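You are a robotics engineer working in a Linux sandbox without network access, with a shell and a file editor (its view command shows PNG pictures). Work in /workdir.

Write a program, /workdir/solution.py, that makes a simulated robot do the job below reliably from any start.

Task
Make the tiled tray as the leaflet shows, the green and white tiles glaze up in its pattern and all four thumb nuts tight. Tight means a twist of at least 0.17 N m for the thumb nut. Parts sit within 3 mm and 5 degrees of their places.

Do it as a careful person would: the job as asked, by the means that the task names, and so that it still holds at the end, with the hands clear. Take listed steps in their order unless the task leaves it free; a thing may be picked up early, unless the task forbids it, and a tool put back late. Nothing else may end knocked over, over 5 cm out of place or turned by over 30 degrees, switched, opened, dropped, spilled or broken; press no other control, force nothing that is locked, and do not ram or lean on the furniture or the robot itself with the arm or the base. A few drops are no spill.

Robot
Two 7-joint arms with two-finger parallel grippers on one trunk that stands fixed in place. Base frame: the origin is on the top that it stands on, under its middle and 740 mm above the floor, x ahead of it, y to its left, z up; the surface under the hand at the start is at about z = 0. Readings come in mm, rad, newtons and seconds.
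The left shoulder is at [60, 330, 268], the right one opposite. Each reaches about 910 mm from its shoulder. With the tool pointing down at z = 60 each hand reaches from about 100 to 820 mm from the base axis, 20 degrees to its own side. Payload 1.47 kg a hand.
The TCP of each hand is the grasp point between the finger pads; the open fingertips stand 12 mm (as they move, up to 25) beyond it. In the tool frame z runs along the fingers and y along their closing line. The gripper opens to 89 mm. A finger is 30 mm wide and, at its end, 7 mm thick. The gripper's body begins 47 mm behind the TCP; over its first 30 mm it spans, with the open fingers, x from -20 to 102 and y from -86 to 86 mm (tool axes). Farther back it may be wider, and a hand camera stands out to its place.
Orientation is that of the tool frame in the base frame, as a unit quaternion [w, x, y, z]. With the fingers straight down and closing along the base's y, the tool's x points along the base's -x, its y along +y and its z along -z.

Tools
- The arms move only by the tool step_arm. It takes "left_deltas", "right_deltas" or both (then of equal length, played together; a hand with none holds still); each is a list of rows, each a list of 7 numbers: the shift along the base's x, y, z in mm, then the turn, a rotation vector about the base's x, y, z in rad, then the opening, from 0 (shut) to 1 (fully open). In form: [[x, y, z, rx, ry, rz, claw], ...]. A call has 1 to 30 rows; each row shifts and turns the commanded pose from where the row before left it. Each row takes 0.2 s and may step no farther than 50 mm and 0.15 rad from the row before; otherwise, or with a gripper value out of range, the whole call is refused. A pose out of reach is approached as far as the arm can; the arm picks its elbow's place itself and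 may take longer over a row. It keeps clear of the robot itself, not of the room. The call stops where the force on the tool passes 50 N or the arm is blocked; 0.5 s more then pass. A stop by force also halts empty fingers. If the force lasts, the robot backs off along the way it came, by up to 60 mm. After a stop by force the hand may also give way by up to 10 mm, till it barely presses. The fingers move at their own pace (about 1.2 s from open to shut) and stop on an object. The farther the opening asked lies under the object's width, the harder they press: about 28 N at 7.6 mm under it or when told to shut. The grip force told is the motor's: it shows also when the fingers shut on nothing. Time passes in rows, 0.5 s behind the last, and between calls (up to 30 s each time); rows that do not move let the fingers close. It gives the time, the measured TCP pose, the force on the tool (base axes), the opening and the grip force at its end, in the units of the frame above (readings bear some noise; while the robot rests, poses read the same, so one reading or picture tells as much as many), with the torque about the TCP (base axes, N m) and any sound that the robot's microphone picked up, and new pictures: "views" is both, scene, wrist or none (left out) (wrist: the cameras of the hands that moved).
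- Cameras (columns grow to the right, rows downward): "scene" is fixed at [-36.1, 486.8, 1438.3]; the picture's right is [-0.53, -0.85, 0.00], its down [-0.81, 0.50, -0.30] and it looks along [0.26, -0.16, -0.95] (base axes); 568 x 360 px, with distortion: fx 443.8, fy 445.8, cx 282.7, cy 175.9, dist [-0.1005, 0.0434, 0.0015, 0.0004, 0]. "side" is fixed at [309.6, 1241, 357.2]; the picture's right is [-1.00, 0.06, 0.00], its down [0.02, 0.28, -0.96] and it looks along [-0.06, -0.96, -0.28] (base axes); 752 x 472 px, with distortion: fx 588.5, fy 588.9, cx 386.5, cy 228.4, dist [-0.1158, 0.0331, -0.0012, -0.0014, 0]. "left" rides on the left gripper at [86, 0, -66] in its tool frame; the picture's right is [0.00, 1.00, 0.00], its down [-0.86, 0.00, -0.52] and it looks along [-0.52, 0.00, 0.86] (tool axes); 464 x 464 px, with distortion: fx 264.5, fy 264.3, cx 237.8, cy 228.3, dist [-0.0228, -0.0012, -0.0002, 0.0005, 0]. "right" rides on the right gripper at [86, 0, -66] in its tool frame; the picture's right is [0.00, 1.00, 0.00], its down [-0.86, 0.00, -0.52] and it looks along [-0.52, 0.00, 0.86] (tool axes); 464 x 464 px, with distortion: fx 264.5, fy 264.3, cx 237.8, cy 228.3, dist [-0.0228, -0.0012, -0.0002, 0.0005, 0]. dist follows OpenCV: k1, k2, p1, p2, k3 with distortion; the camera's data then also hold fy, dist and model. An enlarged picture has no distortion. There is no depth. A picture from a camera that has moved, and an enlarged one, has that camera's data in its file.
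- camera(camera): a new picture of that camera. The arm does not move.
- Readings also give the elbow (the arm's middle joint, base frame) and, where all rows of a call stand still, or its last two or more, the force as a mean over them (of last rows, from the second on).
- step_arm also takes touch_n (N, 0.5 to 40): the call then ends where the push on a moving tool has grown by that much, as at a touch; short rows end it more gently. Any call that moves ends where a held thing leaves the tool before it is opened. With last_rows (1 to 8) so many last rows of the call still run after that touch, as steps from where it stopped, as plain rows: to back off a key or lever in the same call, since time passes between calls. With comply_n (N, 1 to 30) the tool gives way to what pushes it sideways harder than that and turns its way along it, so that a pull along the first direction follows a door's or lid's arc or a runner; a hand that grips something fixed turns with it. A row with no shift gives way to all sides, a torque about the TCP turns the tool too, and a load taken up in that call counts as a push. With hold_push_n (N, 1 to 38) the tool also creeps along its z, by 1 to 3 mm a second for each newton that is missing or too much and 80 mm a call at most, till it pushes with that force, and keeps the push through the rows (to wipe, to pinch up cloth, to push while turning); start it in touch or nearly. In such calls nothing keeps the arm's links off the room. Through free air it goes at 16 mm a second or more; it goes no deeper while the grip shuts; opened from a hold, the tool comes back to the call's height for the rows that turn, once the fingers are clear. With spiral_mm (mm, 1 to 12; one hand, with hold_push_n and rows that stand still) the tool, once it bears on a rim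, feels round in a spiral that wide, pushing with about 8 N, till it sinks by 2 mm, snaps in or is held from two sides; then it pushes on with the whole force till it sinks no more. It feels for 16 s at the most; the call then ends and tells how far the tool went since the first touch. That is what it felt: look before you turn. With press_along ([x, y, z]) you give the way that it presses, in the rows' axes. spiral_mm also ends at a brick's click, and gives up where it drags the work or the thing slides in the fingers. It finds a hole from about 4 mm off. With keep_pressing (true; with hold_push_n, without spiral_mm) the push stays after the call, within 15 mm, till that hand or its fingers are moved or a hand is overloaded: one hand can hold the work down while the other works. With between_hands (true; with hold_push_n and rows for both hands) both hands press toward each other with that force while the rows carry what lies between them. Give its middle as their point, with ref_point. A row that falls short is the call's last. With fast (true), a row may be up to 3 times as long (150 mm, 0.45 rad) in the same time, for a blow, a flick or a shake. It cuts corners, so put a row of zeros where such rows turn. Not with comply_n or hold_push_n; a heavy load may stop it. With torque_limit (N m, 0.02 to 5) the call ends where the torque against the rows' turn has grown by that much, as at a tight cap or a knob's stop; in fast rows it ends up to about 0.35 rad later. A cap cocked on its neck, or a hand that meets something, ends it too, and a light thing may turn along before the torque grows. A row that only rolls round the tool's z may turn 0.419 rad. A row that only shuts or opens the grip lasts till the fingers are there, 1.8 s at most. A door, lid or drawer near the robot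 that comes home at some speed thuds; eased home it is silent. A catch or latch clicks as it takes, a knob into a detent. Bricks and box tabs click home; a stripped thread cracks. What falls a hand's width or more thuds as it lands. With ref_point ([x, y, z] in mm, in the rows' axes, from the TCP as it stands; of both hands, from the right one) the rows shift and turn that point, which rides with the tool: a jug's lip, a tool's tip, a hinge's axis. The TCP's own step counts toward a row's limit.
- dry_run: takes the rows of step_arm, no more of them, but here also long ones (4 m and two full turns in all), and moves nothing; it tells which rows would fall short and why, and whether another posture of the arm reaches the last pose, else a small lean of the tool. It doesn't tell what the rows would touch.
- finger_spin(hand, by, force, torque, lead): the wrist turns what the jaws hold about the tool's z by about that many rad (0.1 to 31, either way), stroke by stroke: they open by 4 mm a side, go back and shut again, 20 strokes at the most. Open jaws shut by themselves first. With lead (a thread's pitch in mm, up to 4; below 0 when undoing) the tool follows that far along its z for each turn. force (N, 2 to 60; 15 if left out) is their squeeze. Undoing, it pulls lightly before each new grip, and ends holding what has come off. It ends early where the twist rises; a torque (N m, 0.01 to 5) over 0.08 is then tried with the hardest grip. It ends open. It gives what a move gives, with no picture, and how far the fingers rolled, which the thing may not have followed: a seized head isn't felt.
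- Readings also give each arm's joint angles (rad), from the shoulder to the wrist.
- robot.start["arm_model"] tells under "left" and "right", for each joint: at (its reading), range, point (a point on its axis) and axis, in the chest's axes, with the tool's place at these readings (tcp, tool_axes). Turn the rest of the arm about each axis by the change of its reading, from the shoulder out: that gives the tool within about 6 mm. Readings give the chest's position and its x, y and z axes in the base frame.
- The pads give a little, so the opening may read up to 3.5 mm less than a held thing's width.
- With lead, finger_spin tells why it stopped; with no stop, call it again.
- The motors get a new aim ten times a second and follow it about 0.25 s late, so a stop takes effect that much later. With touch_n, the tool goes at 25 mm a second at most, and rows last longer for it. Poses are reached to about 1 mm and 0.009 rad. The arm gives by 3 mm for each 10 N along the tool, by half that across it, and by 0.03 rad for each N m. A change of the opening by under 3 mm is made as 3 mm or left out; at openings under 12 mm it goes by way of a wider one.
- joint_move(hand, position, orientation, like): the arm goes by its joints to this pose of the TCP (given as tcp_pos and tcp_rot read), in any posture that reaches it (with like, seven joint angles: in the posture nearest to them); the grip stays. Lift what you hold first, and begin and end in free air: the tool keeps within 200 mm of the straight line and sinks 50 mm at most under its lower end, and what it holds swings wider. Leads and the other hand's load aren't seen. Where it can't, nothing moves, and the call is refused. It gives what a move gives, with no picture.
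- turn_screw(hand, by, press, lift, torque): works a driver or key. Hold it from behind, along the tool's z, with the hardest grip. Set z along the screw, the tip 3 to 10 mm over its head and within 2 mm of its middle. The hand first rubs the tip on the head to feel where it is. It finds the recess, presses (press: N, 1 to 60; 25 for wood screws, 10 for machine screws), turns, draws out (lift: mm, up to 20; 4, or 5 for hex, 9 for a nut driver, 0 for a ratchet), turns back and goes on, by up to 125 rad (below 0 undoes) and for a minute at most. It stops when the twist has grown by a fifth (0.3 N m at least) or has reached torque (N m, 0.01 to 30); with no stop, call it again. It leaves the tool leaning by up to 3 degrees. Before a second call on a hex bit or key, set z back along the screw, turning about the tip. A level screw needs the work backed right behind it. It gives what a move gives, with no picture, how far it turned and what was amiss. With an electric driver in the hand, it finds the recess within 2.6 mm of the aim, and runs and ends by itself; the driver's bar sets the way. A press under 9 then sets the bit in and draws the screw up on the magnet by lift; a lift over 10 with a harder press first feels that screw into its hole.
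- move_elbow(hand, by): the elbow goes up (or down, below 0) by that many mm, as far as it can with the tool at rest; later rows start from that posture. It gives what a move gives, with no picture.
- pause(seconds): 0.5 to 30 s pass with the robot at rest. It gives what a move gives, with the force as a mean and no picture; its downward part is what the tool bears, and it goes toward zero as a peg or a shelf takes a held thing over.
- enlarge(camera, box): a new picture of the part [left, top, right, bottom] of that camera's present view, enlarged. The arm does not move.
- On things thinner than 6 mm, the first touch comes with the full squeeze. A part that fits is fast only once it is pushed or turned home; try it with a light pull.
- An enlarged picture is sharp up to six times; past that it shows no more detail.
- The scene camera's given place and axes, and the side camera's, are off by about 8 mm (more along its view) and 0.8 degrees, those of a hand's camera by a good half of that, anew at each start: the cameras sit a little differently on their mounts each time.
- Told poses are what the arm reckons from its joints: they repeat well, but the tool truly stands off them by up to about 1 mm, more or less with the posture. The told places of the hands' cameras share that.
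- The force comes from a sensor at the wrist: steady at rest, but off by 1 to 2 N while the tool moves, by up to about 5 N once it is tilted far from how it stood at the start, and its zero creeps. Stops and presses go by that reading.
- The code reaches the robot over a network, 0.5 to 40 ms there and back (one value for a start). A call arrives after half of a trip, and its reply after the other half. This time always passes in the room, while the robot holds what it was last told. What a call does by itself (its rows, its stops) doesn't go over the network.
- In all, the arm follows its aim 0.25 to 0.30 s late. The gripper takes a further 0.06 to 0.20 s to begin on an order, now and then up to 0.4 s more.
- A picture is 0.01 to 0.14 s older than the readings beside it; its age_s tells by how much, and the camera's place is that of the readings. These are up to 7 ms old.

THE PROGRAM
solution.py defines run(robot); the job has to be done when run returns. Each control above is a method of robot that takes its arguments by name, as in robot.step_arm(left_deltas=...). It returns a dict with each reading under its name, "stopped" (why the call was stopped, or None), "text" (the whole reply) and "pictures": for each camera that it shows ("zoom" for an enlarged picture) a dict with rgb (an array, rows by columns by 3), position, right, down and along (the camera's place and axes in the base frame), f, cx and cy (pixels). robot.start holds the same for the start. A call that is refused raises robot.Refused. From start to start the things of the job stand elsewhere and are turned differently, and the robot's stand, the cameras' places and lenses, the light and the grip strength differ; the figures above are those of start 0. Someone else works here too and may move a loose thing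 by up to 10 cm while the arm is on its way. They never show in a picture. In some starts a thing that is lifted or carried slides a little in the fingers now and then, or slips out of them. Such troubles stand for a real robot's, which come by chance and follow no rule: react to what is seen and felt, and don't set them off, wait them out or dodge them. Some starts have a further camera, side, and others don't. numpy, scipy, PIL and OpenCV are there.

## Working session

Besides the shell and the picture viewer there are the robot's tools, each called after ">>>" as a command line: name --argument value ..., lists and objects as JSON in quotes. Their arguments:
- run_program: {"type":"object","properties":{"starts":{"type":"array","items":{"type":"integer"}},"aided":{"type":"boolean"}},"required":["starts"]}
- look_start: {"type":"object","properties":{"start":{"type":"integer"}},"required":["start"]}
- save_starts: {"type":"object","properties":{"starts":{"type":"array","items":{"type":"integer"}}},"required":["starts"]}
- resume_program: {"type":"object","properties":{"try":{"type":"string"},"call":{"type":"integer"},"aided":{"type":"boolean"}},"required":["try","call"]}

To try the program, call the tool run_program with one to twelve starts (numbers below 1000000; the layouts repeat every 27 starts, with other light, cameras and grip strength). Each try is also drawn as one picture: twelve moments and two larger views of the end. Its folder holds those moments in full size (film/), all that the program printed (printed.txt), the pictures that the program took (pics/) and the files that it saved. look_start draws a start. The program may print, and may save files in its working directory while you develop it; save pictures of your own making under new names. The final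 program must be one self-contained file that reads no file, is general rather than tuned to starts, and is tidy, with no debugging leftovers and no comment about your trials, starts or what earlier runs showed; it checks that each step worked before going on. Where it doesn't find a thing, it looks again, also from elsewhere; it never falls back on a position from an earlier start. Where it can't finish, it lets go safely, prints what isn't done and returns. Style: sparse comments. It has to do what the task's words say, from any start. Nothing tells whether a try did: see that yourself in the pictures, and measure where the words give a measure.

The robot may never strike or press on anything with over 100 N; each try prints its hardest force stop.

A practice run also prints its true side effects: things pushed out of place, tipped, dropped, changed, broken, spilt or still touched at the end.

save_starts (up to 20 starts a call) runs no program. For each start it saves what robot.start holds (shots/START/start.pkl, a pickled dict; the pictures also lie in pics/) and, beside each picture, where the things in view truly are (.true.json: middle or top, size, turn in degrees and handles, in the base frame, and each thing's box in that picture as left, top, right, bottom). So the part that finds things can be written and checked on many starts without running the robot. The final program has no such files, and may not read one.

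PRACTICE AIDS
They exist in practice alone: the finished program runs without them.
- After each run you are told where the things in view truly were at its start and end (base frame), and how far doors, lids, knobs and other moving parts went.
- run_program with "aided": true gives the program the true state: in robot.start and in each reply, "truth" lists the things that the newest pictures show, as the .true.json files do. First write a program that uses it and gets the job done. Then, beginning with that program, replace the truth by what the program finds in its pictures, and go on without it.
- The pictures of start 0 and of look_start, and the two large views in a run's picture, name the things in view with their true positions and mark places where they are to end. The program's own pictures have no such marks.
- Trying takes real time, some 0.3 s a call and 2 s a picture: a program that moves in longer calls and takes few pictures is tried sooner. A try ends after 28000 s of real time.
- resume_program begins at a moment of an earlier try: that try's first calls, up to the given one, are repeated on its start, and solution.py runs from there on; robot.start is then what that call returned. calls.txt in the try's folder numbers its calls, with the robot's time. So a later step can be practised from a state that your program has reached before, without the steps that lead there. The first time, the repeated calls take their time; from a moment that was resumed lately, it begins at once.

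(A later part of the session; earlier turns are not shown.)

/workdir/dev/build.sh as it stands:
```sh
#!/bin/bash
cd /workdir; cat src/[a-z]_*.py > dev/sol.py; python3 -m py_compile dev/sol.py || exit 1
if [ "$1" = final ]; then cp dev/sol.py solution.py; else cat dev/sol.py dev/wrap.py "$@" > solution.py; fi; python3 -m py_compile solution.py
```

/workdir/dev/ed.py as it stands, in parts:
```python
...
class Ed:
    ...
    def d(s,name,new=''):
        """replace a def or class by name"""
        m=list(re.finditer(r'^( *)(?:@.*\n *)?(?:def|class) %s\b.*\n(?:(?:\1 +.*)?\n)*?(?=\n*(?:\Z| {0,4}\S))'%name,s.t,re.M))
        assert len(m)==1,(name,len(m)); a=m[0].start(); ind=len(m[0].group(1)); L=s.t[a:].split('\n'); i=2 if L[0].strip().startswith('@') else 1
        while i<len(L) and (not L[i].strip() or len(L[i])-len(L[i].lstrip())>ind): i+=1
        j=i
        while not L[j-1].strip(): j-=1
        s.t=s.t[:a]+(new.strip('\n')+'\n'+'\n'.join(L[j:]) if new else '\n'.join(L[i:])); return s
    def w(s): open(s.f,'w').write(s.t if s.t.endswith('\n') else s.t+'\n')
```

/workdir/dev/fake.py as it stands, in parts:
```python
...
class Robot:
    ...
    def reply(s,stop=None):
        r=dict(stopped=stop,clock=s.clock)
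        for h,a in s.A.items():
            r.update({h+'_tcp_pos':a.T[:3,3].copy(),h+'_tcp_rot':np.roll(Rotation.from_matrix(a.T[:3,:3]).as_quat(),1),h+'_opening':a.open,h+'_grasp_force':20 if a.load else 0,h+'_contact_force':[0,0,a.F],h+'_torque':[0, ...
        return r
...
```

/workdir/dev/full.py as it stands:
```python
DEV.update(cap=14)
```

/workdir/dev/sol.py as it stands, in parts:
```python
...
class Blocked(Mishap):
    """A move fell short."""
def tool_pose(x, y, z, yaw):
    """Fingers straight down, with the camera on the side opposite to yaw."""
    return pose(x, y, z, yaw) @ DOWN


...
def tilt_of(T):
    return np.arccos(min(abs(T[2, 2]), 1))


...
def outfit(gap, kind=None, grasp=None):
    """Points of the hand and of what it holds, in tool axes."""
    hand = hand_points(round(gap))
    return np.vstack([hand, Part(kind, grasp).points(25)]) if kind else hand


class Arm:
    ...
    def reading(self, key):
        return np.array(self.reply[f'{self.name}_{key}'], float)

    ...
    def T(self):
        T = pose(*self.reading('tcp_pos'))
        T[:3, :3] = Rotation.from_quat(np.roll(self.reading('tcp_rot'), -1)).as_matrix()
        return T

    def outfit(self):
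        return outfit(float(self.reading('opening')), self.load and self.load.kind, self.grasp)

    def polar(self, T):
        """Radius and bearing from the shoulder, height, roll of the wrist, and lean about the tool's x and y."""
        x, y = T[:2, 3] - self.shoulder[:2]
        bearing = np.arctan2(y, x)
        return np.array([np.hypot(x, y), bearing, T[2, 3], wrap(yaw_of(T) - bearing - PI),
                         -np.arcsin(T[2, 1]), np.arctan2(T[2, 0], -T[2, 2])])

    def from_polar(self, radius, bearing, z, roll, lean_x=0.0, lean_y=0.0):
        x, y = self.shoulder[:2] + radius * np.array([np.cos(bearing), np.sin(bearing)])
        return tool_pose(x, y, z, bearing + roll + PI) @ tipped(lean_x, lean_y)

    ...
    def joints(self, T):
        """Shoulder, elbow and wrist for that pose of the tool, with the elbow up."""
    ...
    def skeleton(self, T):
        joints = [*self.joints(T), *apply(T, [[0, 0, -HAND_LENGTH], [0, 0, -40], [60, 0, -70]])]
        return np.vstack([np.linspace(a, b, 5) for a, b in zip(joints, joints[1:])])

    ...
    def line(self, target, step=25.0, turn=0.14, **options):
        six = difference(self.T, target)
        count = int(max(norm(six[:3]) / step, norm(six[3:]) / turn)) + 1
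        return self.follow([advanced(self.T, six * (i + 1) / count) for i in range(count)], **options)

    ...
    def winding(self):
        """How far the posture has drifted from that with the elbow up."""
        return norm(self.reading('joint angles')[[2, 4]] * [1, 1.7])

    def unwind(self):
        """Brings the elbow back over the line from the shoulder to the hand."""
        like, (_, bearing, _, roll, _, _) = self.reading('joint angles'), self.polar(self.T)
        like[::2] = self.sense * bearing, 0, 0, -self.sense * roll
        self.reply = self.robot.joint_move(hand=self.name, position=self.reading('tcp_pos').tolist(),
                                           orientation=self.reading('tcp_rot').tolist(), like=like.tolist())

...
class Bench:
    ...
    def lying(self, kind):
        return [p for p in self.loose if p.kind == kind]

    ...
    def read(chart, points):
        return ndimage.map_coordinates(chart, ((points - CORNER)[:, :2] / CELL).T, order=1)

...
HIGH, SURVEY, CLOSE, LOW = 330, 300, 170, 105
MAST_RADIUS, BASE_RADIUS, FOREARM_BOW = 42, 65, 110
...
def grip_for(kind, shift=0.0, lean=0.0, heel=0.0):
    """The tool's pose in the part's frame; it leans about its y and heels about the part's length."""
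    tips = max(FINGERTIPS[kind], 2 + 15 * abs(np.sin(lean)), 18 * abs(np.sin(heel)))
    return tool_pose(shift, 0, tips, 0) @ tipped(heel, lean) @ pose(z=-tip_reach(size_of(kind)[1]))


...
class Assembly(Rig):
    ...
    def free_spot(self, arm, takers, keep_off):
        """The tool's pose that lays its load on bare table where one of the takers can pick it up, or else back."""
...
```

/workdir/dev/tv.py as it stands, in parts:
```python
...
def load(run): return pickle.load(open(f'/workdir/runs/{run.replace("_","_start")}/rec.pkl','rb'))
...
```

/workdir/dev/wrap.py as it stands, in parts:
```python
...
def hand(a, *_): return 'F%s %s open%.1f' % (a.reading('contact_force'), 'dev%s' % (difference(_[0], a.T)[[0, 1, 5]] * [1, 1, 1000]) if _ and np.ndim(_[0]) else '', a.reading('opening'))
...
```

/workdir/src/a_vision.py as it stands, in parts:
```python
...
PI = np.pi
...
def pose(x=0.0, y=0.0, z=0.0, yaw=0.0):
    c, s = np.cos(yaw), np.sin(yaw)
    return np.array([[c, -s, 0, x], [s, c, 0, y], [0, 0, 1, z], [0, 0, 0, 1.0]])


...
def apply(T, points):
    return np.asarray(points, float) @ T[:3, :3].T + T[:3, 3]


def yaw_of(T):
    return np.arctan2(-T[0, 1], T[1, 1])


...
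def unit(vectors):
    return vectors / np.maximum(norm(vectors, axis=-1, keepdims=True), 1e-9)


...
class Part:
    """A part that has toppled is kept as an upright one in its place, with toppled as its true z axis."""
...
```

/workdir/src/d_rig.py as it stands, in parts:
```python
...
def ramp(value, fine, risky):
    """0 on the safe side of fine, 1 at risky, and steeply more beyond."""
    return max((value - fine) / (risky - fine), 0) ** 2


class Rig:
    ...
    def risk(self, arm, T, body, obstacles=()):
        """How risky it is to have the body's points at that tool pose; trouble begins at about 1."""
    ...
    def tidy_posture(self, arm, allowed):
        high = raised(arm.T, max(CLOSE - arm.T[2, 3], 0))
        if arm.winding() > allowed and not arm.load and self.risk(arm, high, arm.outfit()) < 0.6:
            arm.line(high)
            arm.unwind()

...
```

```bash
cd /workdir; W=190 dev/lg 026_89 255 340 "track\|confirm\|rummage" | grep "go R\|unwind\|REFUSED\|KEY\|STOP\| R " | tail -20; python3 - <<'EOF'
import pickle,numpy as np
np.set_printoptions(precision=2,suppress=True,linewidth=200)
s,rec,_=pickle.load(open('/workdir/runs/026_start89/rec.pkl','rb'))
for i,(n,k,r) in enumerate(rec,1):
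    if 250<i<400 and ('right_deltas' in k or k.get('hand')=='right'):
        print(i,n,np.array(k.get('like',[])), r if isinstance(r,str) else (np.array(r['right_tcp_pos']),np.array(r['right_joint angles']),np.array(r['right_elbow']),r['clock']))
print(np.array(s['arm_model']['right']['range']))
EOF
grep -c "unwind" runs/02[46]_*/out.txt; grep  "REFUSED\|STOP joint" runs/0[12]*/out.txt | cut -c1-150
```

```text
255 unwind -> None [ 0.4 -0.2 -0. 2.4 -0. 0.9 0. ] (427.0,201.7,169.5|161.1)
353 step_arm [] (array([ 272.8, -468.3,  331.6]), array([ 1.46,  0.4 , -2.37,  2.01, -2.85, -1.44,  1.37]), array([ 106. , -254.8,  551.9]), 631.0)
354 joint_move [-0.58  0.4   0.    2.01  0.   -1.44 -1.36] it found no way there; nothing moved
359 step_arm [] (array([ 272.8, -468.3,  331.6]), array([ 1.46,  0.4 , -2.36,  2.01, -2.85, -1.44,  1.37]), array([ 106. , -254.8,  551.9]), 636.1)
360 joint_move [-0.58  0.4   0.    2.01  0.   -1.44 -1.36] (array([ 402.1, -484.2,  343.8]), array([ 1.72,  1.42, -2.42,  2.77, -1.78, -0.43,  0.61]), array([ 52.8, -43.8, 350.1]), 640.2)
364 step_arm [] (array([366.1, 174.7, 190.5]), array([ 1.32,  1.23, -1.4 ,  0.6 , -1.95, -1.57,  1.12]), array([179.1, -71.8, 358. ]), 650.2)
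365 step_arm [] (array([297.8,  63.8, 257.4]), array([ 2.54,  1.01, -1.97,  2.13, -2.12, -0.83,  0.8 ]), array([-109. , -155.9,  440.2]), 652.1)
366 step_arm [] (array([298.3,  63.9, 257.3]), array([ 2.54,  1.02, -1.97,  2.12, -2.12, -0.83,  0.8 ]), array([-109.1, -154.9,  440.1]), 652.9)
367 joint_move [ 1.03  1.02  0.    2.12  0.   -0.83 -1.72] (array([298.7,  62.9, 257.7]), array([ 0.83, -0.38,  0.3 ,  2.54, -0.81,  0.5 , -0.81]), array([   8.1, -364.2,  558.9]), 656.4)
368 step_arm [] (array([ 340.6, -136.7,  329.4]), array([ 0.81, -0.48, -0.16,  2.19, -0.07,  1.42, -1.23]), array([   5., -399.,  552.]), 659.4)
380 step_arm [] (array([426.1, 200.4, 169.7]), array([ 0.99,  0.66, -0.03,  1.27,  0.02,  1.21,  1.41]), array([ 184. , -146.1,  467. ]), 680.1)
382 step_arm [] (array([423.6, 221.1, 169.3]), array([ 0.87,  0.74,  0.18,  1.15, -0.13,  1.26,  0.32]), array([ 203.8, -143. ,  449. ]), 683.2)
384 step_arm [] (array([ 339.5, -137.9,  330. ]), array([ 0.59, -0.48,  0.01,  2.2 , -0.  ,  1.41,  0.26]), array([ -13., -379.,  552.]), 686.2)
[[-3.05  3.05]
 [-2.02  2.06]
 [-3.05  3.05]
 [-0.05  3.16]
 [-3.05  3.05]
 [-1.66  3.11]
 [-3.05  3.05]]
runs/024_start41/out.txt:6
runs/024_start54/out.txt:13
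runs/024_start56/out.txt:17
runs/024_start57/out.txt:18
runs/024_start59/out.txt:83
runs/024_start61/out.txt:17
runs/024_start63/out.txt:8
runs/024_start64/out.txt:24
runs/024_start70/out.txt:27
runs/024_start72/out.txt:13
runs/024_start77/out.txt:26
runs/024_start79/out.txt:19
runs/026_start100/out.txt:1
runs/026_start104/out.txt:36
runs/026_start107/out.txt:4
runs/026_start82/out.txt:36
runs/026_start85/out.txt:45
runs/026_start89/out.txt:45
runs/026_start93/out.txt:47
runs/026_start98/out.txt:4
runs/026_start89/out.txt: 112  193     STOP joint_move stopped (right hand): the arm was blocked (forearm on something outside); the commanded pose is
runs/026_start89/out.txt: 354  631    REFUSED joint_move it found no way there; nothing moved
runs/026_start89/out.txt: 360  640    STOP joint_move stopped (right hand): the force on the tool passed its limit at 62 N (the readings are from afte
```

```bash
cd /workdir; python3 - <<'EOF'
import pickle,numpy as np
np.set_printoptions(precision=2,suppress=True,linewidth=200)
s,rec,_=pickle.load(open('/workdir/runs/026_start89/rec.pkl','rb'))
for i,(n,k,r) in enumerate(rec,1):
    if 95<i<250 and ('right_deltas' in k or k.get('hand')=='right'):
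        print(i,n[:5],len(k.get('right_deltas',[])),np.array(k.get('like',[])), *((r,) if isinstance(r,str) else (np.array(r['right_tcp_pos']).round(),np.array(r['right_joint angles']),np.array(r['right_elbow']).round(),r['clock'])))
EOF
W=150 dev/lg 026_89 96 125 "track\|confirm\|rummage"
```

```text
96 step_ 1 [] [200.  95.  38.] [ 0.87  0.28  0.38  2.33 -0.2   0.56  0.69] [ 129. -219.  535.] 155.4
97 step_ 5 [] [200.  95. 108.] [ 0.83  0.11  0.43  2.29 -0.07  0.74  0.6 ] [  98. -256.  554.] 157.0
99 step_ 30 [] [183.  58.  99.] [-0.64  0.87  1.46  2.68 -0.38  0.31 -2.73] [ 274. -425.  452.] 167.4
100 step_ 3 [] [153. -28.  96.] [-1.13  1.23  1.34  2.92 -0.73  0.49 -2.8 ] [ 225. -562.  355.] 168.5
101 step_ 5 [] [152. -27.  45.] [-1.01  1.29  1.09  2.84 -0.97  0.43 -2.76] [ 252. -550.  327.] 170.0
102 step_ 15 [] [153. -28.  38.] [-1.    1.29  1.06  2.84 -0.99  0.41 -2.77] [ 255. -548.  325.] 172.1
103 step_ 11 [] [153. -28.  38.] [-1.    1.29  1.06  2.83 -0.98  0.42 -2.78] [ 255. -549.  323.] 173.2
104 step_ 3 [] [153. -27.  38.] [-0.99  1.29  1.06  2.83 -0.98  0.42 -2.77] [ 256. -547.  325.] 174.3
105 step_ 4 [] [163. -40.  50.] [-1.1   1.3   1.13  2.85 -0.92  0.52 -2.81] [ 232. -566.  324.] 175.7
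106 step_ 3 [] [163. -40.  88.] [-1.2   1.32  1.3   2.88 -0.84  0.61 -2.77] [ 212. -579.  327.] 176.8
107 step_ 4 [] [163. -40. 170.] [-1.3   1.43  1.65  2.89 -0.65  0.81 -2.63] [ 187. -595.  313.] 178.4
108 joint 0 [ 1.23  1.43  0.    2.89  0.    0.81 -2.6 ] [163. -40. 170.] [ 0.54  0.2  -0.13  2.56 -2.05 -1.13 -1.18] [ 158. -279.  544.] 182.0
109 step_ 30 [] [ 288. -460.  330.] [ 1.53  0.39 -2.36  2.01 -2.86 -1.41  1.42] [ 100. -254.  553.] 189.8
110 step_ 1 [] [ 267. -470.  330.] [ 1.48  0.41 -2.4   2.04 -2.86 -1.43  1.44] [ 103. -251.  552.] 190.6
111 step_ 1 [] [ 268. -470.  330.] [ 1.48  0.41 -2.4   2.03 -2.86 -1.43  1.44] [ 103. -251.  552.] 191.3
112 joint 0 [-0.6   0.41  0.    2.03  0.   -1.43 -1.29] [ 273. -470.  331.] [ 1.49  0.38 -2.38  2.01 -2.87 -1.44  1.39] [ 102. -259.  554.] 192.6
97 set_aside R [[L (-38.0,0.0,31.4|-0.0)]] []
97 go R (152.5,-27.4,95.5|40.2 t55.0) r316 roll2.6 rows33 risk 0.19 max 0.54 q35 [ 0.4 -0.1] elb 13
97 go L (400.1,330.1,330.0|-137.7) r340 roll0.7 rows5 risk 0.16 max 0.16 q35 [-0.1 -0. ] elb 10
103 touch (152.5,-27.4,29.3|40.2 t55.0) 6 -> 8.79 F[ 0.4 -1.2 1. ] dev[ 0.3 -0.1 2.6] open20.1
106 examine lr(199.9,40.1,8.6|40.4)
106 go L (196.4,-29.5,173.6|87.1) r385 roll-0.4 rows17 risk 0.10 max 0.15 q35 [0.2 0.1] elb 30
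108 unwind -> None [ 0.5 0.2 -0.1 2.6 -2.1 -1.1 -1.2] (163.0,-40.5,170.5|39.8 t55.0)
108 go R (266.4,-471.1,330.0|-139.9) r250 roll1.3 rows31 risk 0.25 max 0.34 q35 [-0.1 -2.1] elb 171
112 STOP joint_move stopped (right hand): the arm was blocked (forearm on something outside)
112 unwind -> None [ 1.5 0.4 -2.4 2. -2.9 -1.4 1.4] (272.7,-469.8,331.2|-135.3 t0.8)
115 unwind -> None [ 1.2 -0.2 0. 2.4 0. 0.9 -0.4] (196.7,-30.5,173.6|87.2)
116 go L (214.6,24.0,173.6|132.2) r343 roll0.3 rows6 risk 0.03 max 0.03 q35 [0. 0.] elb 3
118 go L (220.4,47.5,173.6|-160.1) r325 roll1.4 rows9 risk 0.05 max 0.05 q35 [0.1 0. ] elb 10
120 RECOG 0.93 lr(192.6,47.2,8.9|-88.2 t89.8) None err[-0.6 0.2 -0.2]45.8 TILT90
120 examine -> True clutter 0
120 move_aside lr(185.4,54.2,6.7|45.6) [[L (-38.0,0.0,31.4|-0.0)]]
120 pick L lr(185.4,54.2,6.7|45.6) (-39.9,0.0,31.4|-0.0) 3.14 36.00
120 go L (213.3,82.7,108.1|-134.4) r291 roll1.8 rows4 risk 0.06 max 0.06 q35 [0.2 0.1] elb 30
125 touch (213.3,82.7,38.1|-134.4) 0 -> 0.00 F[ 0. -0.1 0.5] dev[ 0.2 0.2 -5.9] open36.4
```

```bash
cd /workdir; python3 - <<'EOF'
import pickle,numpy as np,glob
np.set_printoptions(precision=2,suppress=True,linewidth=200)
for f in sorted(glob.glob('runs/02[0-9]_*/rec.pkl')+glob.glob('runs/01[0-9]_*/rec.pkl')):
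    try: s,rec,_=pickle.load(open(f,'rb'))
    except Exception as e: continue
    Q=[(i,h[0],*r[h+'_joint angles']) for i,(n,k,r) in enumerate(rec,1) if isinstance(r,dict) for h in ('left','right') if h+'_joint angles' in r and (h+'_deltas' in k or k.get('hand')==h)]
    a=min(Q,key=lambda q:q[7]); b=max(Q,key=lambda q:abs(q[6])); c=max(Q,key=lambda q:abs(q[4]))
    if a[7]<.3 or abs(b[6])>1.1: print(f[5:-8],'q6',a[0],a[7],'q5',b[0],b[6],b[7],'q3',c[0],c[4])
EOF
```

```text
026_start100 q6 50 0.426 q5 56 -1.571 0.873 q3 55 -1.642
026_start104 q6 947 -1.491 q5 948 3.054 -1.388 q3 952 2.265
026_start82 q6 875 -1.1 q5 873 -2.985 -0.946 q3 897 -1.895
026_start85 q6 863 -1.185 q5 225 3.06 0.464 q3 835 2.347
026_start89 q6 364 -1.569 q5 883 -3.079 -0.178 q3 360 -2.423
026_start93 q6 1147 -1.395 q5 1170 2.484 -1.347 q3 715 2.229
```

```bash
cd /workdir; ls runs/*/rec.pkl | wc -l; python3 - <<'EOF'
import pickle,numpy as np,glob
from scipy.spatial.transform import Rotation as R
np.set_printoptions(precision=2,suppress=True,linewidth=200)
for f in sorted(glob.glob('runs/026_*/rec.pkl')):
    s,rec,_=pickle.load(open(f,'rb')); print(f)
    for h in ('left','right'):
        Q=[(i,n[:5],len(k.get(h+'_deltas',[])),np.array(r[h+'_joint angles']),np.array(r[h+'_tcp_pos']).round(),round(np.degrees(np.arccos(-R.from_quat(np.roll(r[h+'_tcp_rot'],-1)).as_matrix()[2,2])))) for i,(n,k,r) in enumerate(rec,1) if isinstance(r,dict) and h+'_joint angles' in r and (h+'_deltas' in k or k.get('hand')==h)]
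        bad=lambda q: abs(q[3][4])>1.6 or q[3][5]<-.4
        for a,b in zip(Q,Q[1:]):
            if bad(a)!=bad(b): print(' ',h[0],'IN ' if bad(b) else 'OUT',a[3],a[5],'->',*b)
EOF
```

```text
17
runs/026_start100/rec.pkl
runs/026_start104/rec.pkl
  l IN  [ 0.65  0.45  0.32  2.26  1.59  0.72 -1.01] 55 -> 150 step_ 15 [ 0.66  0.49  0.32  2.24  1.62  0.71 -1.06] [ 240. -152.   30.] 55
  l OUT [ 0.65  0.49  0.32  2.24  1.62  0.71 -1.06] 55 -> 152 step_ 4 [ 0.63  0.44  0.3   2.28  1.58  0.74 -1.03] [ 248. -137.   41.] 55<stdin>:7: RuntimeWarning: invalid value encountered in arccos
Traceback (most recent call last):
  File "<stdin>", line 7, in <module>
ValueError: cannot convert float NaN to integer
```

```bash
cd /workdir; cat > dev/t32.py <<'EOF'
import pickle,numpy as np,glob,sys
from scipy.spatial.transform import Rotation as R
np.set_printoptions(precision=1,suppress=True,linewidth=200)
for f in sorted(glob.glob('/workdir/runs/%s_*/rec.pkl'%sys.argv[1])):
    s,rec,_=pickle.load(open(f,'rb'))
    for h in ('left','right'):
        Q=[(i,n[:5],len(k.get(h+'_deltas',[])),np.array(r[h+'_joint angles']),np.array(r[h+'_tcp_pos']).round(),round(np.degrees(np.arccos(min(1,-R.from_quat(np.roll(r[h+'_tcp_rot'],-1)).as_matrix()[2,2]))))) for i,(n,k,r) in enumerate(rec,1) if isinstance(r,dict) and h+'_joint angles' in r and (h+'_deltas' in k or k.get('hand')==h)]
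        bad=lambda q: abs(q[3][4])>1.9 or q[3][5]<-.4
        for a,b in zip(Q,Q[1:]):
            if bad(a)!=bad(b): print(f[23:-8],h[0],'IN ' if bad(b) else 'OUT',a[3],a[5],'->',*b)
EOF
python3 dev/t32.py 026 | sed 's/  */ /g'
```

```text
104 r IN [ 0.7 0.1 -0.2 2.4 -0.3 0.5 -2.1] 14 -> 939 step_ 30 [ 1. 0.5 0.2 2.3 1.7 -1. -0.5] [409. -84. 103.] 48
104 r OUT [ 0.7 -0.3 -0.3 2. 3.1 -1.4 -1.7] 0 -> 950 joint 0 [ 0.2 -0.8 0. 2.4 0. 1.5 1.3] [ 299. -255. 331.] 0
82 l IN [ 0.5 -0.1 0.1 2.6 1.1 0.3 -1.7] 30 -> 838 step_ 6 [ 0.4 -0. -0.1 2.7 1.9 0.9 -2.7] [406. 93. 109.] 62
82 l OUT [ 0.4 -0. -0.1 2.7 1.9 0.9 -2.7] 62 -> 840 step_ 2 [ 0.4 -0.1 -0.1 2.7 1.9 0.8 -2.6] [406. 93. 134.] 61
82 l IN [ 0.4 -0. 0.7 2.5 -1.2 1.2 2.4] 60 -> 873 step_ 28 [ 0.8 0.5 -0.3 1.7 -3. -0.9 1.3] [417. 75. 108.] 0
82 l OUT [ 1. 0.5 -0.5 1.6 -2.9 -1.1 1.2] 0 -> 876 joint 0 [ 0.6 -0. -0. 2.3 -0. 0.9 -1.7] [417. 75. 170.] 0
85 l IN [-0.3 -0.2 -0.1 2.5 0.4 0.4 0.8] 28 -> 203 step_ 9 [-0.3 0.4 -0.3 2.1 2.2 0.6 -0.8] [564. 647. 93.] 55
85 l OUT [-0.3 0.4 -0.4 2.2 2.2 0.6 -0.9] 55 -> 209 step_ 30 [-0.1 0.2 -0.2 2. 0. 1. -1.8] [528. 490. 157.] 5
85 l IN [-0.3 0.5 -0.2 1.7 0.1 0.9 -1.9] 0 -> 224 step_ 30 [-0.3 -0.2 -0.6 2.8 2. 0.3 -1. ] [302. 621. 96.] 46
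85 l OUT [-2.3 -0.8 1.6 2.8 2.9 0.5 -0.4] 55 -> 231 step_ 30 [-1.7 -0.1 0.8 2.3 0.1 1. -1.5] [315. 640. 160.] 5
85 l IN [ 0.6 0.3 0.5 2. -0.2 0.8 0.3] 0 -> 799 step_ 15 [ 0.1 1.1 1.3 2.4 0.5 -0.8 0.1] [ 228. -209. 90.] 55
85 l OUT [ 0.7 0.3 0.3 2.5 -0.6 -0.6 1.8] 55 -> 807 step_ 30 [-2.8 1.4 2.2 2.2 -1.3 1.5 2.1] [181. 773. 330.] 28
85 l IN [-1.2 -0.9 2.1 1.6 0.8 1.2 0.8] 0 -> 826 step_ 7 [-0.9 -0.3 2.1 2.5 2.4 0.6 -0.9] [ 229. -147. 91.] 55
85 l OUT [ 0.5 0.1 0.4 2.7 -0.7 -0.7 1.8] 55 -> 834 step_ 30 [-2.8 1.4 2.2 2.2 -1.2 1.5 2.1] [182. 774. 330.] 28
85 l IN [-0.9 -0.7 2. 1.9 0.8 1.1 0.8] 0 -> 853 step_ 7 [-1. -0.2 2. 2.6 2.3 0.7 -1. ] [260. -87. 92.] 55
85 l OUT [ 1.6 0.6 -0.6 1.4 -2.8 -1.2 1. ] 0 -> 864 joint 0 [ 1.2 0.1 0. 2.1 0. 0.9 -1.9] [ 218. -113. 171.] 0
85 l IN [ 1. 0.3 0.1 2. -0. 0.8 0.6] 0 -> 932 step_ 15 [ 0.9 0.8 0.7 2.2 0.8 -0.9 0.9] [ 250. -243. 90.] 55
85 l OUT [ 2. 0.4 -0.6 2.4 0.5 -0.5 1.5] 55 -> 940 step_ 17 [ 0.6 1. 1.1 1.3 -0.9 1.4 1.1] [ 270. -267. 152.] 1
85 l IN [-1.5 1.1 1.5 1.8 -1.2 1.4 -1.8] 0 -> 977 step_ 30 [-0.6 0.9 1.5 2.5 -2. 1. 0.3] [405. -33. 94.] 41
85 l OUT [ 0.1 1. 1.2 2. -2. 1.5 0.6] 55 -> 984 step_ 4 [-0. 0.9 1.4 2. -1.9 1.5 0.5] [ 465. -112. 171.] 55
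89 l IN [ 0.2 0.4 -0.7 2.2 -1.8 0.4 1. ] 55 -> 199 step_ 4 [ 0.1 0.6 -0.6 2.1 -1.9 0.4 1.2] [523. 651. 45.] 55
89 l OUT [ 0.2 0.6 -0.6 2.2 -1.9 0.4 1.2] 55 -> 203 step_ 3 [ 0.2 0.4 -0.7 2.2 -1.8 0.4 1. ] [517. 635. 87.] 55
89 l IN [-0.4 1. 1. 2.7 -0.4 -0.4 -2.6] 55 -> 945 step_ 15 [-0.3 1. 1. 2.6 -0.4 -0.4 -2.7] [263. -89. 30.] 55
89 l OUT [-0.3 1. 1. 2.6 -0.4 -0.4 -2.7] 55 -> 946 step_ 3 [-0.3 1.1 1. 2.6 -0.4 -0.4 -2.7] [263. -89. 30.] 55
89 l IN [-0.8 0.9 1.6 2.7 -0.5 -0. -2.4] 55 -> 950 joint 0 [ 0.5 0.3 0.1 2.5 -1.6 -0.9 -1. ] [266. -74. 171.] 55
89 l OUT [ 1.5 0.6 -0.5 1.4 -2.8 -1.2 1.1] 0 -> 954 joint 0 [ 1. 0.1 0.1 2.1 -0. 0.9 -1.8] [ 248. -112. 168.] 0
89 l IN [0.9 0.5 0.2 1.8 0.2 0.8 1.7] 14 -> 1246 step_ 29 [ 1. 0.8 -0.5 2.1 -1.4 -1.3 0.4] [ 298. -120. 101.] 60
89 l OUT [ 1.4 0.9 -0.8 1. -2.6 -1.4 0.8] 0 -> 1257 joint 0 [ 1.1 0.2 0. 1.9 -0. 1. -2. ] [ 298. -138. 170.] 0
89 r IN [-1.3 1.4 1.7 2.9 -0.7 0.8 -2.6] 55 -> 108 joint 0 [ 0.5 0.2 -0.1 2.6 -2.1 -1.1 -1.2] [163. -40. 170.] 55
89 r OUT [ 2.5 1. -2. 2.1 -2.1 -0.8 0.8] 43 -> 367 joint 0 [ 0.8 -0.4 0.3 2.5 -0.8 0.5 -0.8] [299. 63. 258.] 43
89 r IN [ 0.9 -0.3 0.1 2.7 0. 0.7 0.1] 0 -> 883 step_ 26 [-0.5 1. 1.3 2.4 -3.1 -0.2 0. ] [208. 50. 89.] 55
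89 r OUT [ 2. 1.1 -1.4 1.5 -2.2 -1.4 2.7] 10 -> 895 joint 0 [ 2. 0.1 -0.8 2.1 -0.1 1. 0.3] [229. 101. 170.] 9
93 r IN [ 0.9 0.2 -0.3 2.1 -0. 1.1 -0.3] 14 -> 1137 step_ 10 [ 0.8 0. -0.6 2.7 2.1 0.8 -2.7] [ 457. -157. 100.] 60
93 r OUT [ 0.8 -0. -0.7 2.7 2. 0.8 -2.7] 60 -> 1143 step_ 3 [ 0.8 -0.4 -0.7 2.7 1.8 0.5 -2.5] [ 447. -172. 170.] 60
93 r IN [ 1.5 -1.1 -1.3 2.9 0.8 -0.2 -1.9] 60 -> 1145 step_ 25 [ 2.8 -1. -1.8 1.7 2.1 -1.3 -0.5] [ 470. -134. 110.] 0
93 r OUT [ 2.8 -0.9 -1.8 1.6 2.2 -1.4 -0.6] 0 -> 1148 joint 0 [ 0.6 0. -0.2 2.2 0. 0.9 1.8] [ 470. -134. 170.] 1
93 r IN [ 0.6 0.3 -0.1 2. -0.1 1.1 -0.5] 14 -> 1160 step_ 10 [ 0.3 0.1 -0. 2.5 2.2 0.7 -2.7] [490. -98. 100.] 60
93 r OUT [ 0.1 0.9 0.9 1.2 2.5 -1.3 -0.8] 0 -> 1171 joint 0 [ 0.6 0.2 -0.1 2. 0. 1. 1.9] [498. -73. 170.] 1
```

```bash
cd /workdir; python3 - <<'EOF'
import sys; sys.path.insert(0,'/workdir/dev')
from ed import Ed
Ed('d').r('''        wrist, flange = skeleton[[9, 14]]
''','''        elbow, wrist, flange = skeleton[[4, 9, 14]]
''').r('''        bearing, roll = arm.polar(T)[[1, 3]]
        flank = apply(pose(yaw=bearing), [0, arm.outward * FOREARM_BOW, 0])
''','''        bearing, side = arm.polar(T)[1], unit(np.cross([0, 0, 1], flange - arm.shoulder))
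        forearm, flank = unit(wrist - elbow), side * arm.outward * FOREARM_BOW
        bend, roll = np.cross(forearm, T[:3, 2]) @ side, np.arctan2(forearm @ T[:3, 1], forearm @ T[:3, 0])
''').r('''                + ramp(abs(roll), 2.4, 2.95) + 0.01 * roll ** 2 + ramp(-arm.outward * bearing, 1.6, 2.0)
''','''                + ramp(abs(roll), 2.4, 2.95) + 0.01 * roll ** 2 + ramp(-arm.outward * bearing, 1.6, 2.0)
                + 1.5 * tilt_of(T) * ramp(bend, 0.45, 0.1)
''').d('tidy_posture','''    def tidy_posture(self, arm, allowed):
        """Stands an empty hand upright, and unwinds the arm, if either is far from its usual posture."""
        high = tool_pose(*arm.T[:2, 3], max(arm.T[2, 3], CLOSE), yaw_of(arm.T))
        if (arm.winding() > allowed or tilt_of(arm.T) > 0.5) and not arm.load and self.risk(arm, high, arm.outfit()) < 0.6:
            arm.line(high)
            if arm.winding() > 0.5:
                arm.unwind()
''').w()
Ed('b').d('unwind','''    def unwind(self):
        """Brings the elbow back over the line from the shoulder to the upright hand."""
        _, bearing, _, roll, _, _ = self.polar(self.T)
        links = apply(pose(yaw=-bearing), np.diff(self.joints(self.T), axis=0))
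        upper, fore = np.arctan2(links[:, 0], links[:, 2])
        like = np.array([self.sense * bearing, upper, 0, fore - upper, 0, PI - fore, -self.sense * roll])
        self.reply = self.robot.joint_move(hand=self.name, position=self.reading('tcp_pos').tolist(),
                                           orientation=self.reading('tcp_rot').tolist(), like=like.tolist())
        if self.reply['stopped']:
            raise Blocked(f'the {self.name} arm could not be unwound')
''').w()
EOF
dev/build.sh dev/full.py; cat dev/t22.py; cat dev/ed.py; grep -n "BUILD" runs/026_start89/out.txt | awk '{print $2,$5}' | tr '\n' ';'
```

```text
import sys,glob,pickle,zlib,os
src=open('/workdir/dev/sol.py').read()+open('/workdir/dev/wrap.py').read()
exec(src)
class R: Refused=Exception
def load(d,call=None):
    global SPY,OUT
    s=pickle.load(open('/workdir/shots/%d/start.pkl'%(int(d.split('start')[1])%27),'rb')); st=pickle.load(open(d+'/states.pkl','rb'))
    k=min(st) if call is None else max(c for c in st if c<=call)
    r=R(); r.start=s; SPY=Spy(r); OUT=open(os.devnull,'w'); j=Assembly(SPY); restore(j,pickle.loads(zlib.decompress(st[k]))); return j
if __name__=='__main__':
    done=set()
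    for d in sorted(glob.glob('/workdir/runs/0[12][12567]_*'),reverse=True):
        L=int(d.split('start')[1])%27
        if L in done or not os.path.exists(d+'/states.pkl'): continue
        try: j=load(d)
        except Exception as e: continue
        done.add(L)
        print('%2d'%L,' '.join('%s%.1f'%(w[1].name[0],w[0]) if w[0]>.25 else w[1].name[0]+'   ' for w in (cheapest(j.placings(s)) for s in STEPS)))
import re
class Ed:
    def __init__(s,f): s.f=f if '/' in f else __import__('glob').glob(f'/workdir/src/{f}_*.py')[0]; s.t=open(s.f).read()
    def r(s,a,b):
        assert s.t.count(a)==1,(s.f,s.t.count(a),a); s.t=s.t.replace(a,b); return s
    def d(s,name,new=''):
        """replace a def or class by name"""
        m=list(re.finditer(r'^( *)(?:@.*\n *)?(?:def|class) %s\b.*\n(?:(?:\1 +.*)?\n)*?(?=\n*(?:\Z| {0,4}\S))'%name,s.t,re.M))
        assert len(m)==1,(name,len(m)); a=m[0].start(); ind=len(m[0].group(1)); L=s.t[a:].split('\n'); i=2 if L[0].strip().startswith('@') else 1
        while i<len(L) and (not L[i].strip() or len(L[i])-len(L[i].lstrip())>ind): i+=1
        j=i
        while not L[j-1].strip(): j-=1
        s.t=s.t[:a]+(new.strip('\n')+'\n'+'\n'.join(L[j:]) if new else '\n'.join(L[i:])); return s
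    def w(s): open(s.f,'w').write(s.t if s.t.endswith('\n') else s.t+'\n')
54 0;87 0;162 1;190 1;231 2;256 2;275 3;298 3;314 3;340 3;394 3;420 3;440 3;471 3;519 4;544 4;569 5;591 5;632 6;655 6;706 7;726 7;773 8;799 8;845 9;874 9;911 9;989 10;1784 ;1854 ;1899 ;1974 ;2021 ;2069 ;2124 ;
```

```bash
cd /workdir/dev; cat > t33.py <<'EOF'
exec(open('t22.py').read().split("if __name__")[0])
d=sys.argv[1]; st=pickle.load(open(d+'/states.pkl','rb')); out=[]
for call,kind,grip in ((min(st),'long rail',grip_for('long rail',0,0,.96)),(max(st),'thumb nut',grip_for('thumb nut',0,1.05))):
    j=load(d,call)
    if kind=='long rail': j.bench.loose.remove(j.bench.lying(kind)[0])
    for arm in j.arms:
        arm.load,arm.grasp,arm.taken_at=Part(kind,pose()),inv(grip),None
        T=arm.from_polar(400,-.4*arm.outward,100,0); arm.reply={**arm.reply,arm.name+'_tcp_pos':T[:3,3],arm.name+'_tcp_rot':np.roll(Rotation.from_matrix(T[:3,:3]).as_quat(),1),arm.name+'_opening':20}
        t0=time.time(); T=j.free_spot(arm,[(arm,grip_for(kind))],())
        if T is None: out.append('none'); continue
        s,e,w=arm.joints(T); f=unit(w-e); side=unit(np.cross([0,0,1],w-s))
        out.append('r%3.0f pr%4.1f roll%4.1f bend%4.1f k%.1f %2.0fs'%(*arm.polar(T)[[0,3]],np.arctan2(f@T[:3,1],f@T[:3,0]),np.cross(f,T[:3,2])@side,j.risk(arm,T,arm.outfit()),time.time()-t0))
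        arm.load=None
print(d[-9:],' | '.join(out))
EOF
nproc; ls -d /workdir/runs/026_start{82,85,89,93,104} /workdir/runs/024_start{63,70,72} | xargs -P4 -n1 python3 t33.py
```

```text
2
4_start63 r551 pr 0.1 roll 0.8 bend 0.7 k0.1  1s | r684 pr-0.2 roll 0.5 bend 0.6 k0.1  2s | r551 pr 1.6 roll 2.4 bend 0.6 k0.1  2s | r528 pr-1.4 roll-2.5 bend 0.5 k0.2  3s
4_start72 r470 pr 0.8 roll 1.2 bend 0.9 k0.1  4s | r347 pr 1.3 roll 1.5 bend 1.0 k0.2  1s | r557 pr 1.5 roll 2.4 bend 0.6 k0.1  2s | r494 pr-1.7 roll-2.6 bend 0.7 k0.1  3s
_start104 r414 pr 1.2 roll 1.4 bend 0.9 k0.1  1s | r574 pr-2.9 roll 2.4 bend 0.4 k0.1  1s | r556 pr 1.4 roll 2.4 bend 0.5 k0.1  2s | r535 pr-1.7 roll-2.5 bend 0.7 k0.1  7s
4_start70 r411 pr 0.7 roll 1.2 bend 0.9 k0.1  1s | r412 pr 0.3 roll 1.1 bend 0.8 k0.0  2s | r580 pr 1.5 roll 2.4 bend 0.6 k0.1  6s | r453 pr-1.7 roll-2.6 bend 0.7 k0.2  4s
6_start85 r414 pr 3.1 roll 2.1 bend 0.7 k0.2  2s | r257 pr 0.2 roll 1.3 bend 0.8 k0.0  2s | r557 pr 1.4 roll 2.4 bend 0.4 k0.1  1s | r520 pr-1.7 roll-2.5 bend 0.6 k0.1  3s
6_start93 r406 pr 0.0 roll 1.1 bend 0.7 k0.0  1s | r364 pr 2.4 roll 1.9 bend 0.9 k0.1  1s | r577 pr 1.4 roll 2.4 bend 0.5 k0.1  2s | r523 pr-1.5 roll-2.5 bend 0.6 k0.1  3s
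6_start82 r486 pr 2.5 roll 2.1 bend 0.8 k0.1  1s | r480 pr 0.7 roll 1.1 bend 0.8 k0.2  3s | r514 pr 1.7 roll 2.5 bend 0.7 k0.1  2s | r571 pr-1.4 roll-2.4 bend 0.5 k0.1  6s
6_start89 r514 pr 0.0 roll 0.9 bend 0.7 k0.0  2s | r316 pr 2.6 roll 1.9 bend 0.9 k0.1  1s | r442 pr-1.5 roll-2.7 bend 0.6 k0.3  5s | r457 pr 1.8 roll 2.6 bend 0.7 k0.3  2s
```

```bash
cd /workdir; python3 - <<'EOF'
import sys; sys.path.insert(0,'/workdir/dev')
from ed import Ed
Ed('d').r('''        bearing, side = arm.polar(T)[1], unit(np.cross([0, 0, 1], flange - arm.shoulder))
        forearm, flank = unit(wrist - elbow), side * arm.outward * FOREARM_BOW
        bend, roll = np.cross(forearm, T[:3, 2]) @ side, np.arctan2(forearm @ T[:3, 1], forearm @ T[:3, 0])
''','''        bearing, roll = arm.polar(T)[[1, 3]]
        forearm, side = unit(wrist - elbow), np.array([-np.sin(bearing), np.cos(bearing), 0])
        roll = max(abs(roll), abs(np.arctan2(forearm @ T[:3, 1], forearm @ T[:3, 0])))
        bend, flank = np.linalg.det([forearm, T[:3, 2], side]), side * arm.outward * FOREARM_BOW
''').r("ramp(abs(roll), 2.4, 2.95)","ramp(roll, 2.4, 2.95)").w()
EOF
dev/build.sh dev/full.py; cd dev; ls -d /workdir/runs/026_start{85,104} | xargs -P2 -n1 python3 t33.py; cd ..; W=170 dev/lg 026_89 284 340 "track\|rummage\| go " ; W=170 dev/lg 026_89 381 470 "track\|rummage\| go \|confirm"
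```

```text
6_start85 r424 pr 2.6 roll 2.0 bend 0.9 k0.2  1s | r257 pr 0.2 roll 1.3 bend 0.8 k0.4  1s | r533 pr-1.8 roll-2.5 bend 0.7 k0.1  2s | r509 pr-1.7 roll-2.5 bend 0.7 k0.1  1s
_start104 r414 pr 1.2 roll 1.4 bend 0.9 k0.1  1s | r543 pr 0.6 roll 0.9 bend 0.8 k0.5  1s | r517 pr-1.9 roll-2.5 bend 0.7 k0.2  2s | r576 pr-1.7 roll-2.4 bend 0.7 k0.1  2s
286 INJECT white tile (405.3,148.4,116.8|137.7 t9.7)
286 MISHAP X
286 free_hands
286 forget wt(401.1,148.2,92.0|137.7 t9.7)
290 examine wt(392.8,145.2,12.6|136.4)
296 RECOG 0.95 wt(395.6,146.0,14.4|132.9 t11.6) None err[-0. 0.3 -0.2]-0.1 TILT11
296 examine -> True clutter 0
298 move_aside wt(395.5,145.8,15.6|132.9 t11.6) []
298 shove wt(395.5,145.8,15.6|132.9 t11.6)
300 touch (346.4,198.5,42.2|-137.1) 0 -> -1.18 F[0.1 0.5 0.2] dev[ 0.2 -0.2 2.4] open0.0
303 MISHAP neither hand can take the white tile
303 free_hands
306 examine wt(422.7,116.5,15.6|132.9 t11.6)
312 RECOG 0.96 wt(414.7,118.8,10.0|130.4 t1.2) None err[-0.3 -0.2 -0.5]0.4
312 examine -> True clutter 0
314 ADOPT S3 wt(414.6,118.5,10.0|130.2)
314 drag wt(414.6,118.5,10.0|130.2) (372.5,212.5,10.0|-142.4)
317 touch (414.6,118.5,41.0|40.2) 4 -> 0.22 F[0.1 0.2 0.3] dev[ 0.2 0.4 -2. ] open56.1
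324 confirm wt(372.4,212.8,10.0|-142.4) -> False ['0.00/0.79/15.00', '0.00/0.79/15.00'] rel(25.6,25.2,10.0|90.0) err[-67.6 1.8 -0.5]2.6
326 confirm wt(372.7,212.8,10.0|-142.4) -> False ['0.00/0.78/15.00', '0.00/0.78/15.00'] rel(25.6,25.2,10.0|90.0) err[-67.3 1.8 -0.5]2.6
328 confirm wt(372.3,212.4,10.0|-142.3) -> False ['0.00/0.79/15.00', '0.00/0.79/15.00'] rel(25.6,25.2,10.0|90.0) err[-67.7 1.4 -0.5]2.7
328 forget wt(372.3,212.4,10.0|-142.3)
328 MISHAP a white tile is not in its place
328 free_hands
332 - gone gt(520.4,474.4,12.0|123.6) err[-0.6 0.4 -0.5]-0.4
332 + new gt(521.1,475.8,12.0|123.7) err[ 0.1 1.8 -0.5]-0.3
332 examine wt(414.3,125.4,12.6|136.4)
338 RECOG 0.92 wt(413.4,126.8,10.0|133.6 t0.4) None err[ 0.4 -0.1 -0.5]-0.4
338 examine -> True clutter 0
340 ADOPT S3 wt(413.2,126.4,10.0|133.7)
340 drag wt(413.2,126.4,10.0|133.7) (372.7,212.9,10.0|-142.3)
381 forget wt(372.3,213.4,10.0|-142.4)
381 MISHAP a white tile is not in its place
381 free_hands
386 examine wt(411.3,129.4,12.6|136.4)
392 RECOG 0.93 wt(411.9,129.0,9.9|134.3 t0.4) None err[-0.2 -0. -0.6]0.3
392 examine -> True clutter 0
394 ADOPT S3 wt(411.7,128.6,10.0|134.3)
394 drag wt(411.7,128.6,10.0|134.3) (372.7,213.1,10.0|-142.3)
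397 touch (411.7,128.6,41.0|44.3) 4 -> 0.12 F[-0.1 0.7 0.4] dev[-0.6 -0. -4.1] open56.1
408 forget wt(372.3,213.2,10.0|-142.3)
408 MISHAP a white tile is not in its place
408 free_hands
412 examine wt(411.3,132.2,12.6|136.4)
418 RECOG 0.93 wt(411.6,132.1,9.9|136.4) None err[ 0.6 0.1 -0.6]0.4
418 examine -> True clutter 0
420 move_aside wt(411.1,131.9,10.0|136.5) []
420 pick R wt(411.1,131.9,10.0|136.5) (36.5,0.0,28.1|-0.0 t14.3) 3.14 57.00
427 touch (437.8,106.8,38.1|-43.9 t14.3) 0 -> 4.67 F[ 0.7 -0.1 0. ] dev[ 1.2 -0.1 1. ] open56.8
427 MISHAP the fingers found no room beside the white tile
427 free_hands
431 examine wt(411.5,132.2,10.0|-43.9)
438 RECOG 0.92 wt(411.4,132.1,10.0|136.4 t0.8) None err[ 0.4 0.1 -0.5]0.4
438 examine -> True clutter 0
440 ADOPT S3 wt(410.9,131.7,10.0|136.4)
440 drag wt(410.9,131.7,10.0|136.4) (372.5,213.5,10.0|-142.3)
443 touch (410.9,131.7,41.0|46.4) 4 -> 0.02 F[-0.3 0.8 0.5] dev[ 0.3 0.1 -0.6] open56.1
455 forget wt(372.3,213.8,10.0|-142.6)
455 MISHAP a white tile is not in its place
455 free_hands
458 unwind -> None [ 1. 0.7 0. 1.1 -0. 1.3 0.2] (422.3,222.6,170.5|-133.8 t0.4)
462 examine wt(405.3,150.8,12.6|144.4)
469 RECOG 0.90 wt(405.2,151.4,9.9|144.2 t1.2) None err[ 0.2 0.3 -0.6]0.2
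469 examine -> True clutter 0
```

```bash
cd /workdir; echo "DEV.update(cap=25)" > dev/full.py; dev/build.sh dev/full.py; cp -r src keep/src_027; cd dev; STEPS=2 timeout 500 python3 fake.py 3 2>&1 | tail -3; df -h /workdir | tail -1
```

```text
3 sim 123 real 9 cpu 9 placed 2 tight 0 
/dev/vda        252G  2.6G   79G   4% /
```

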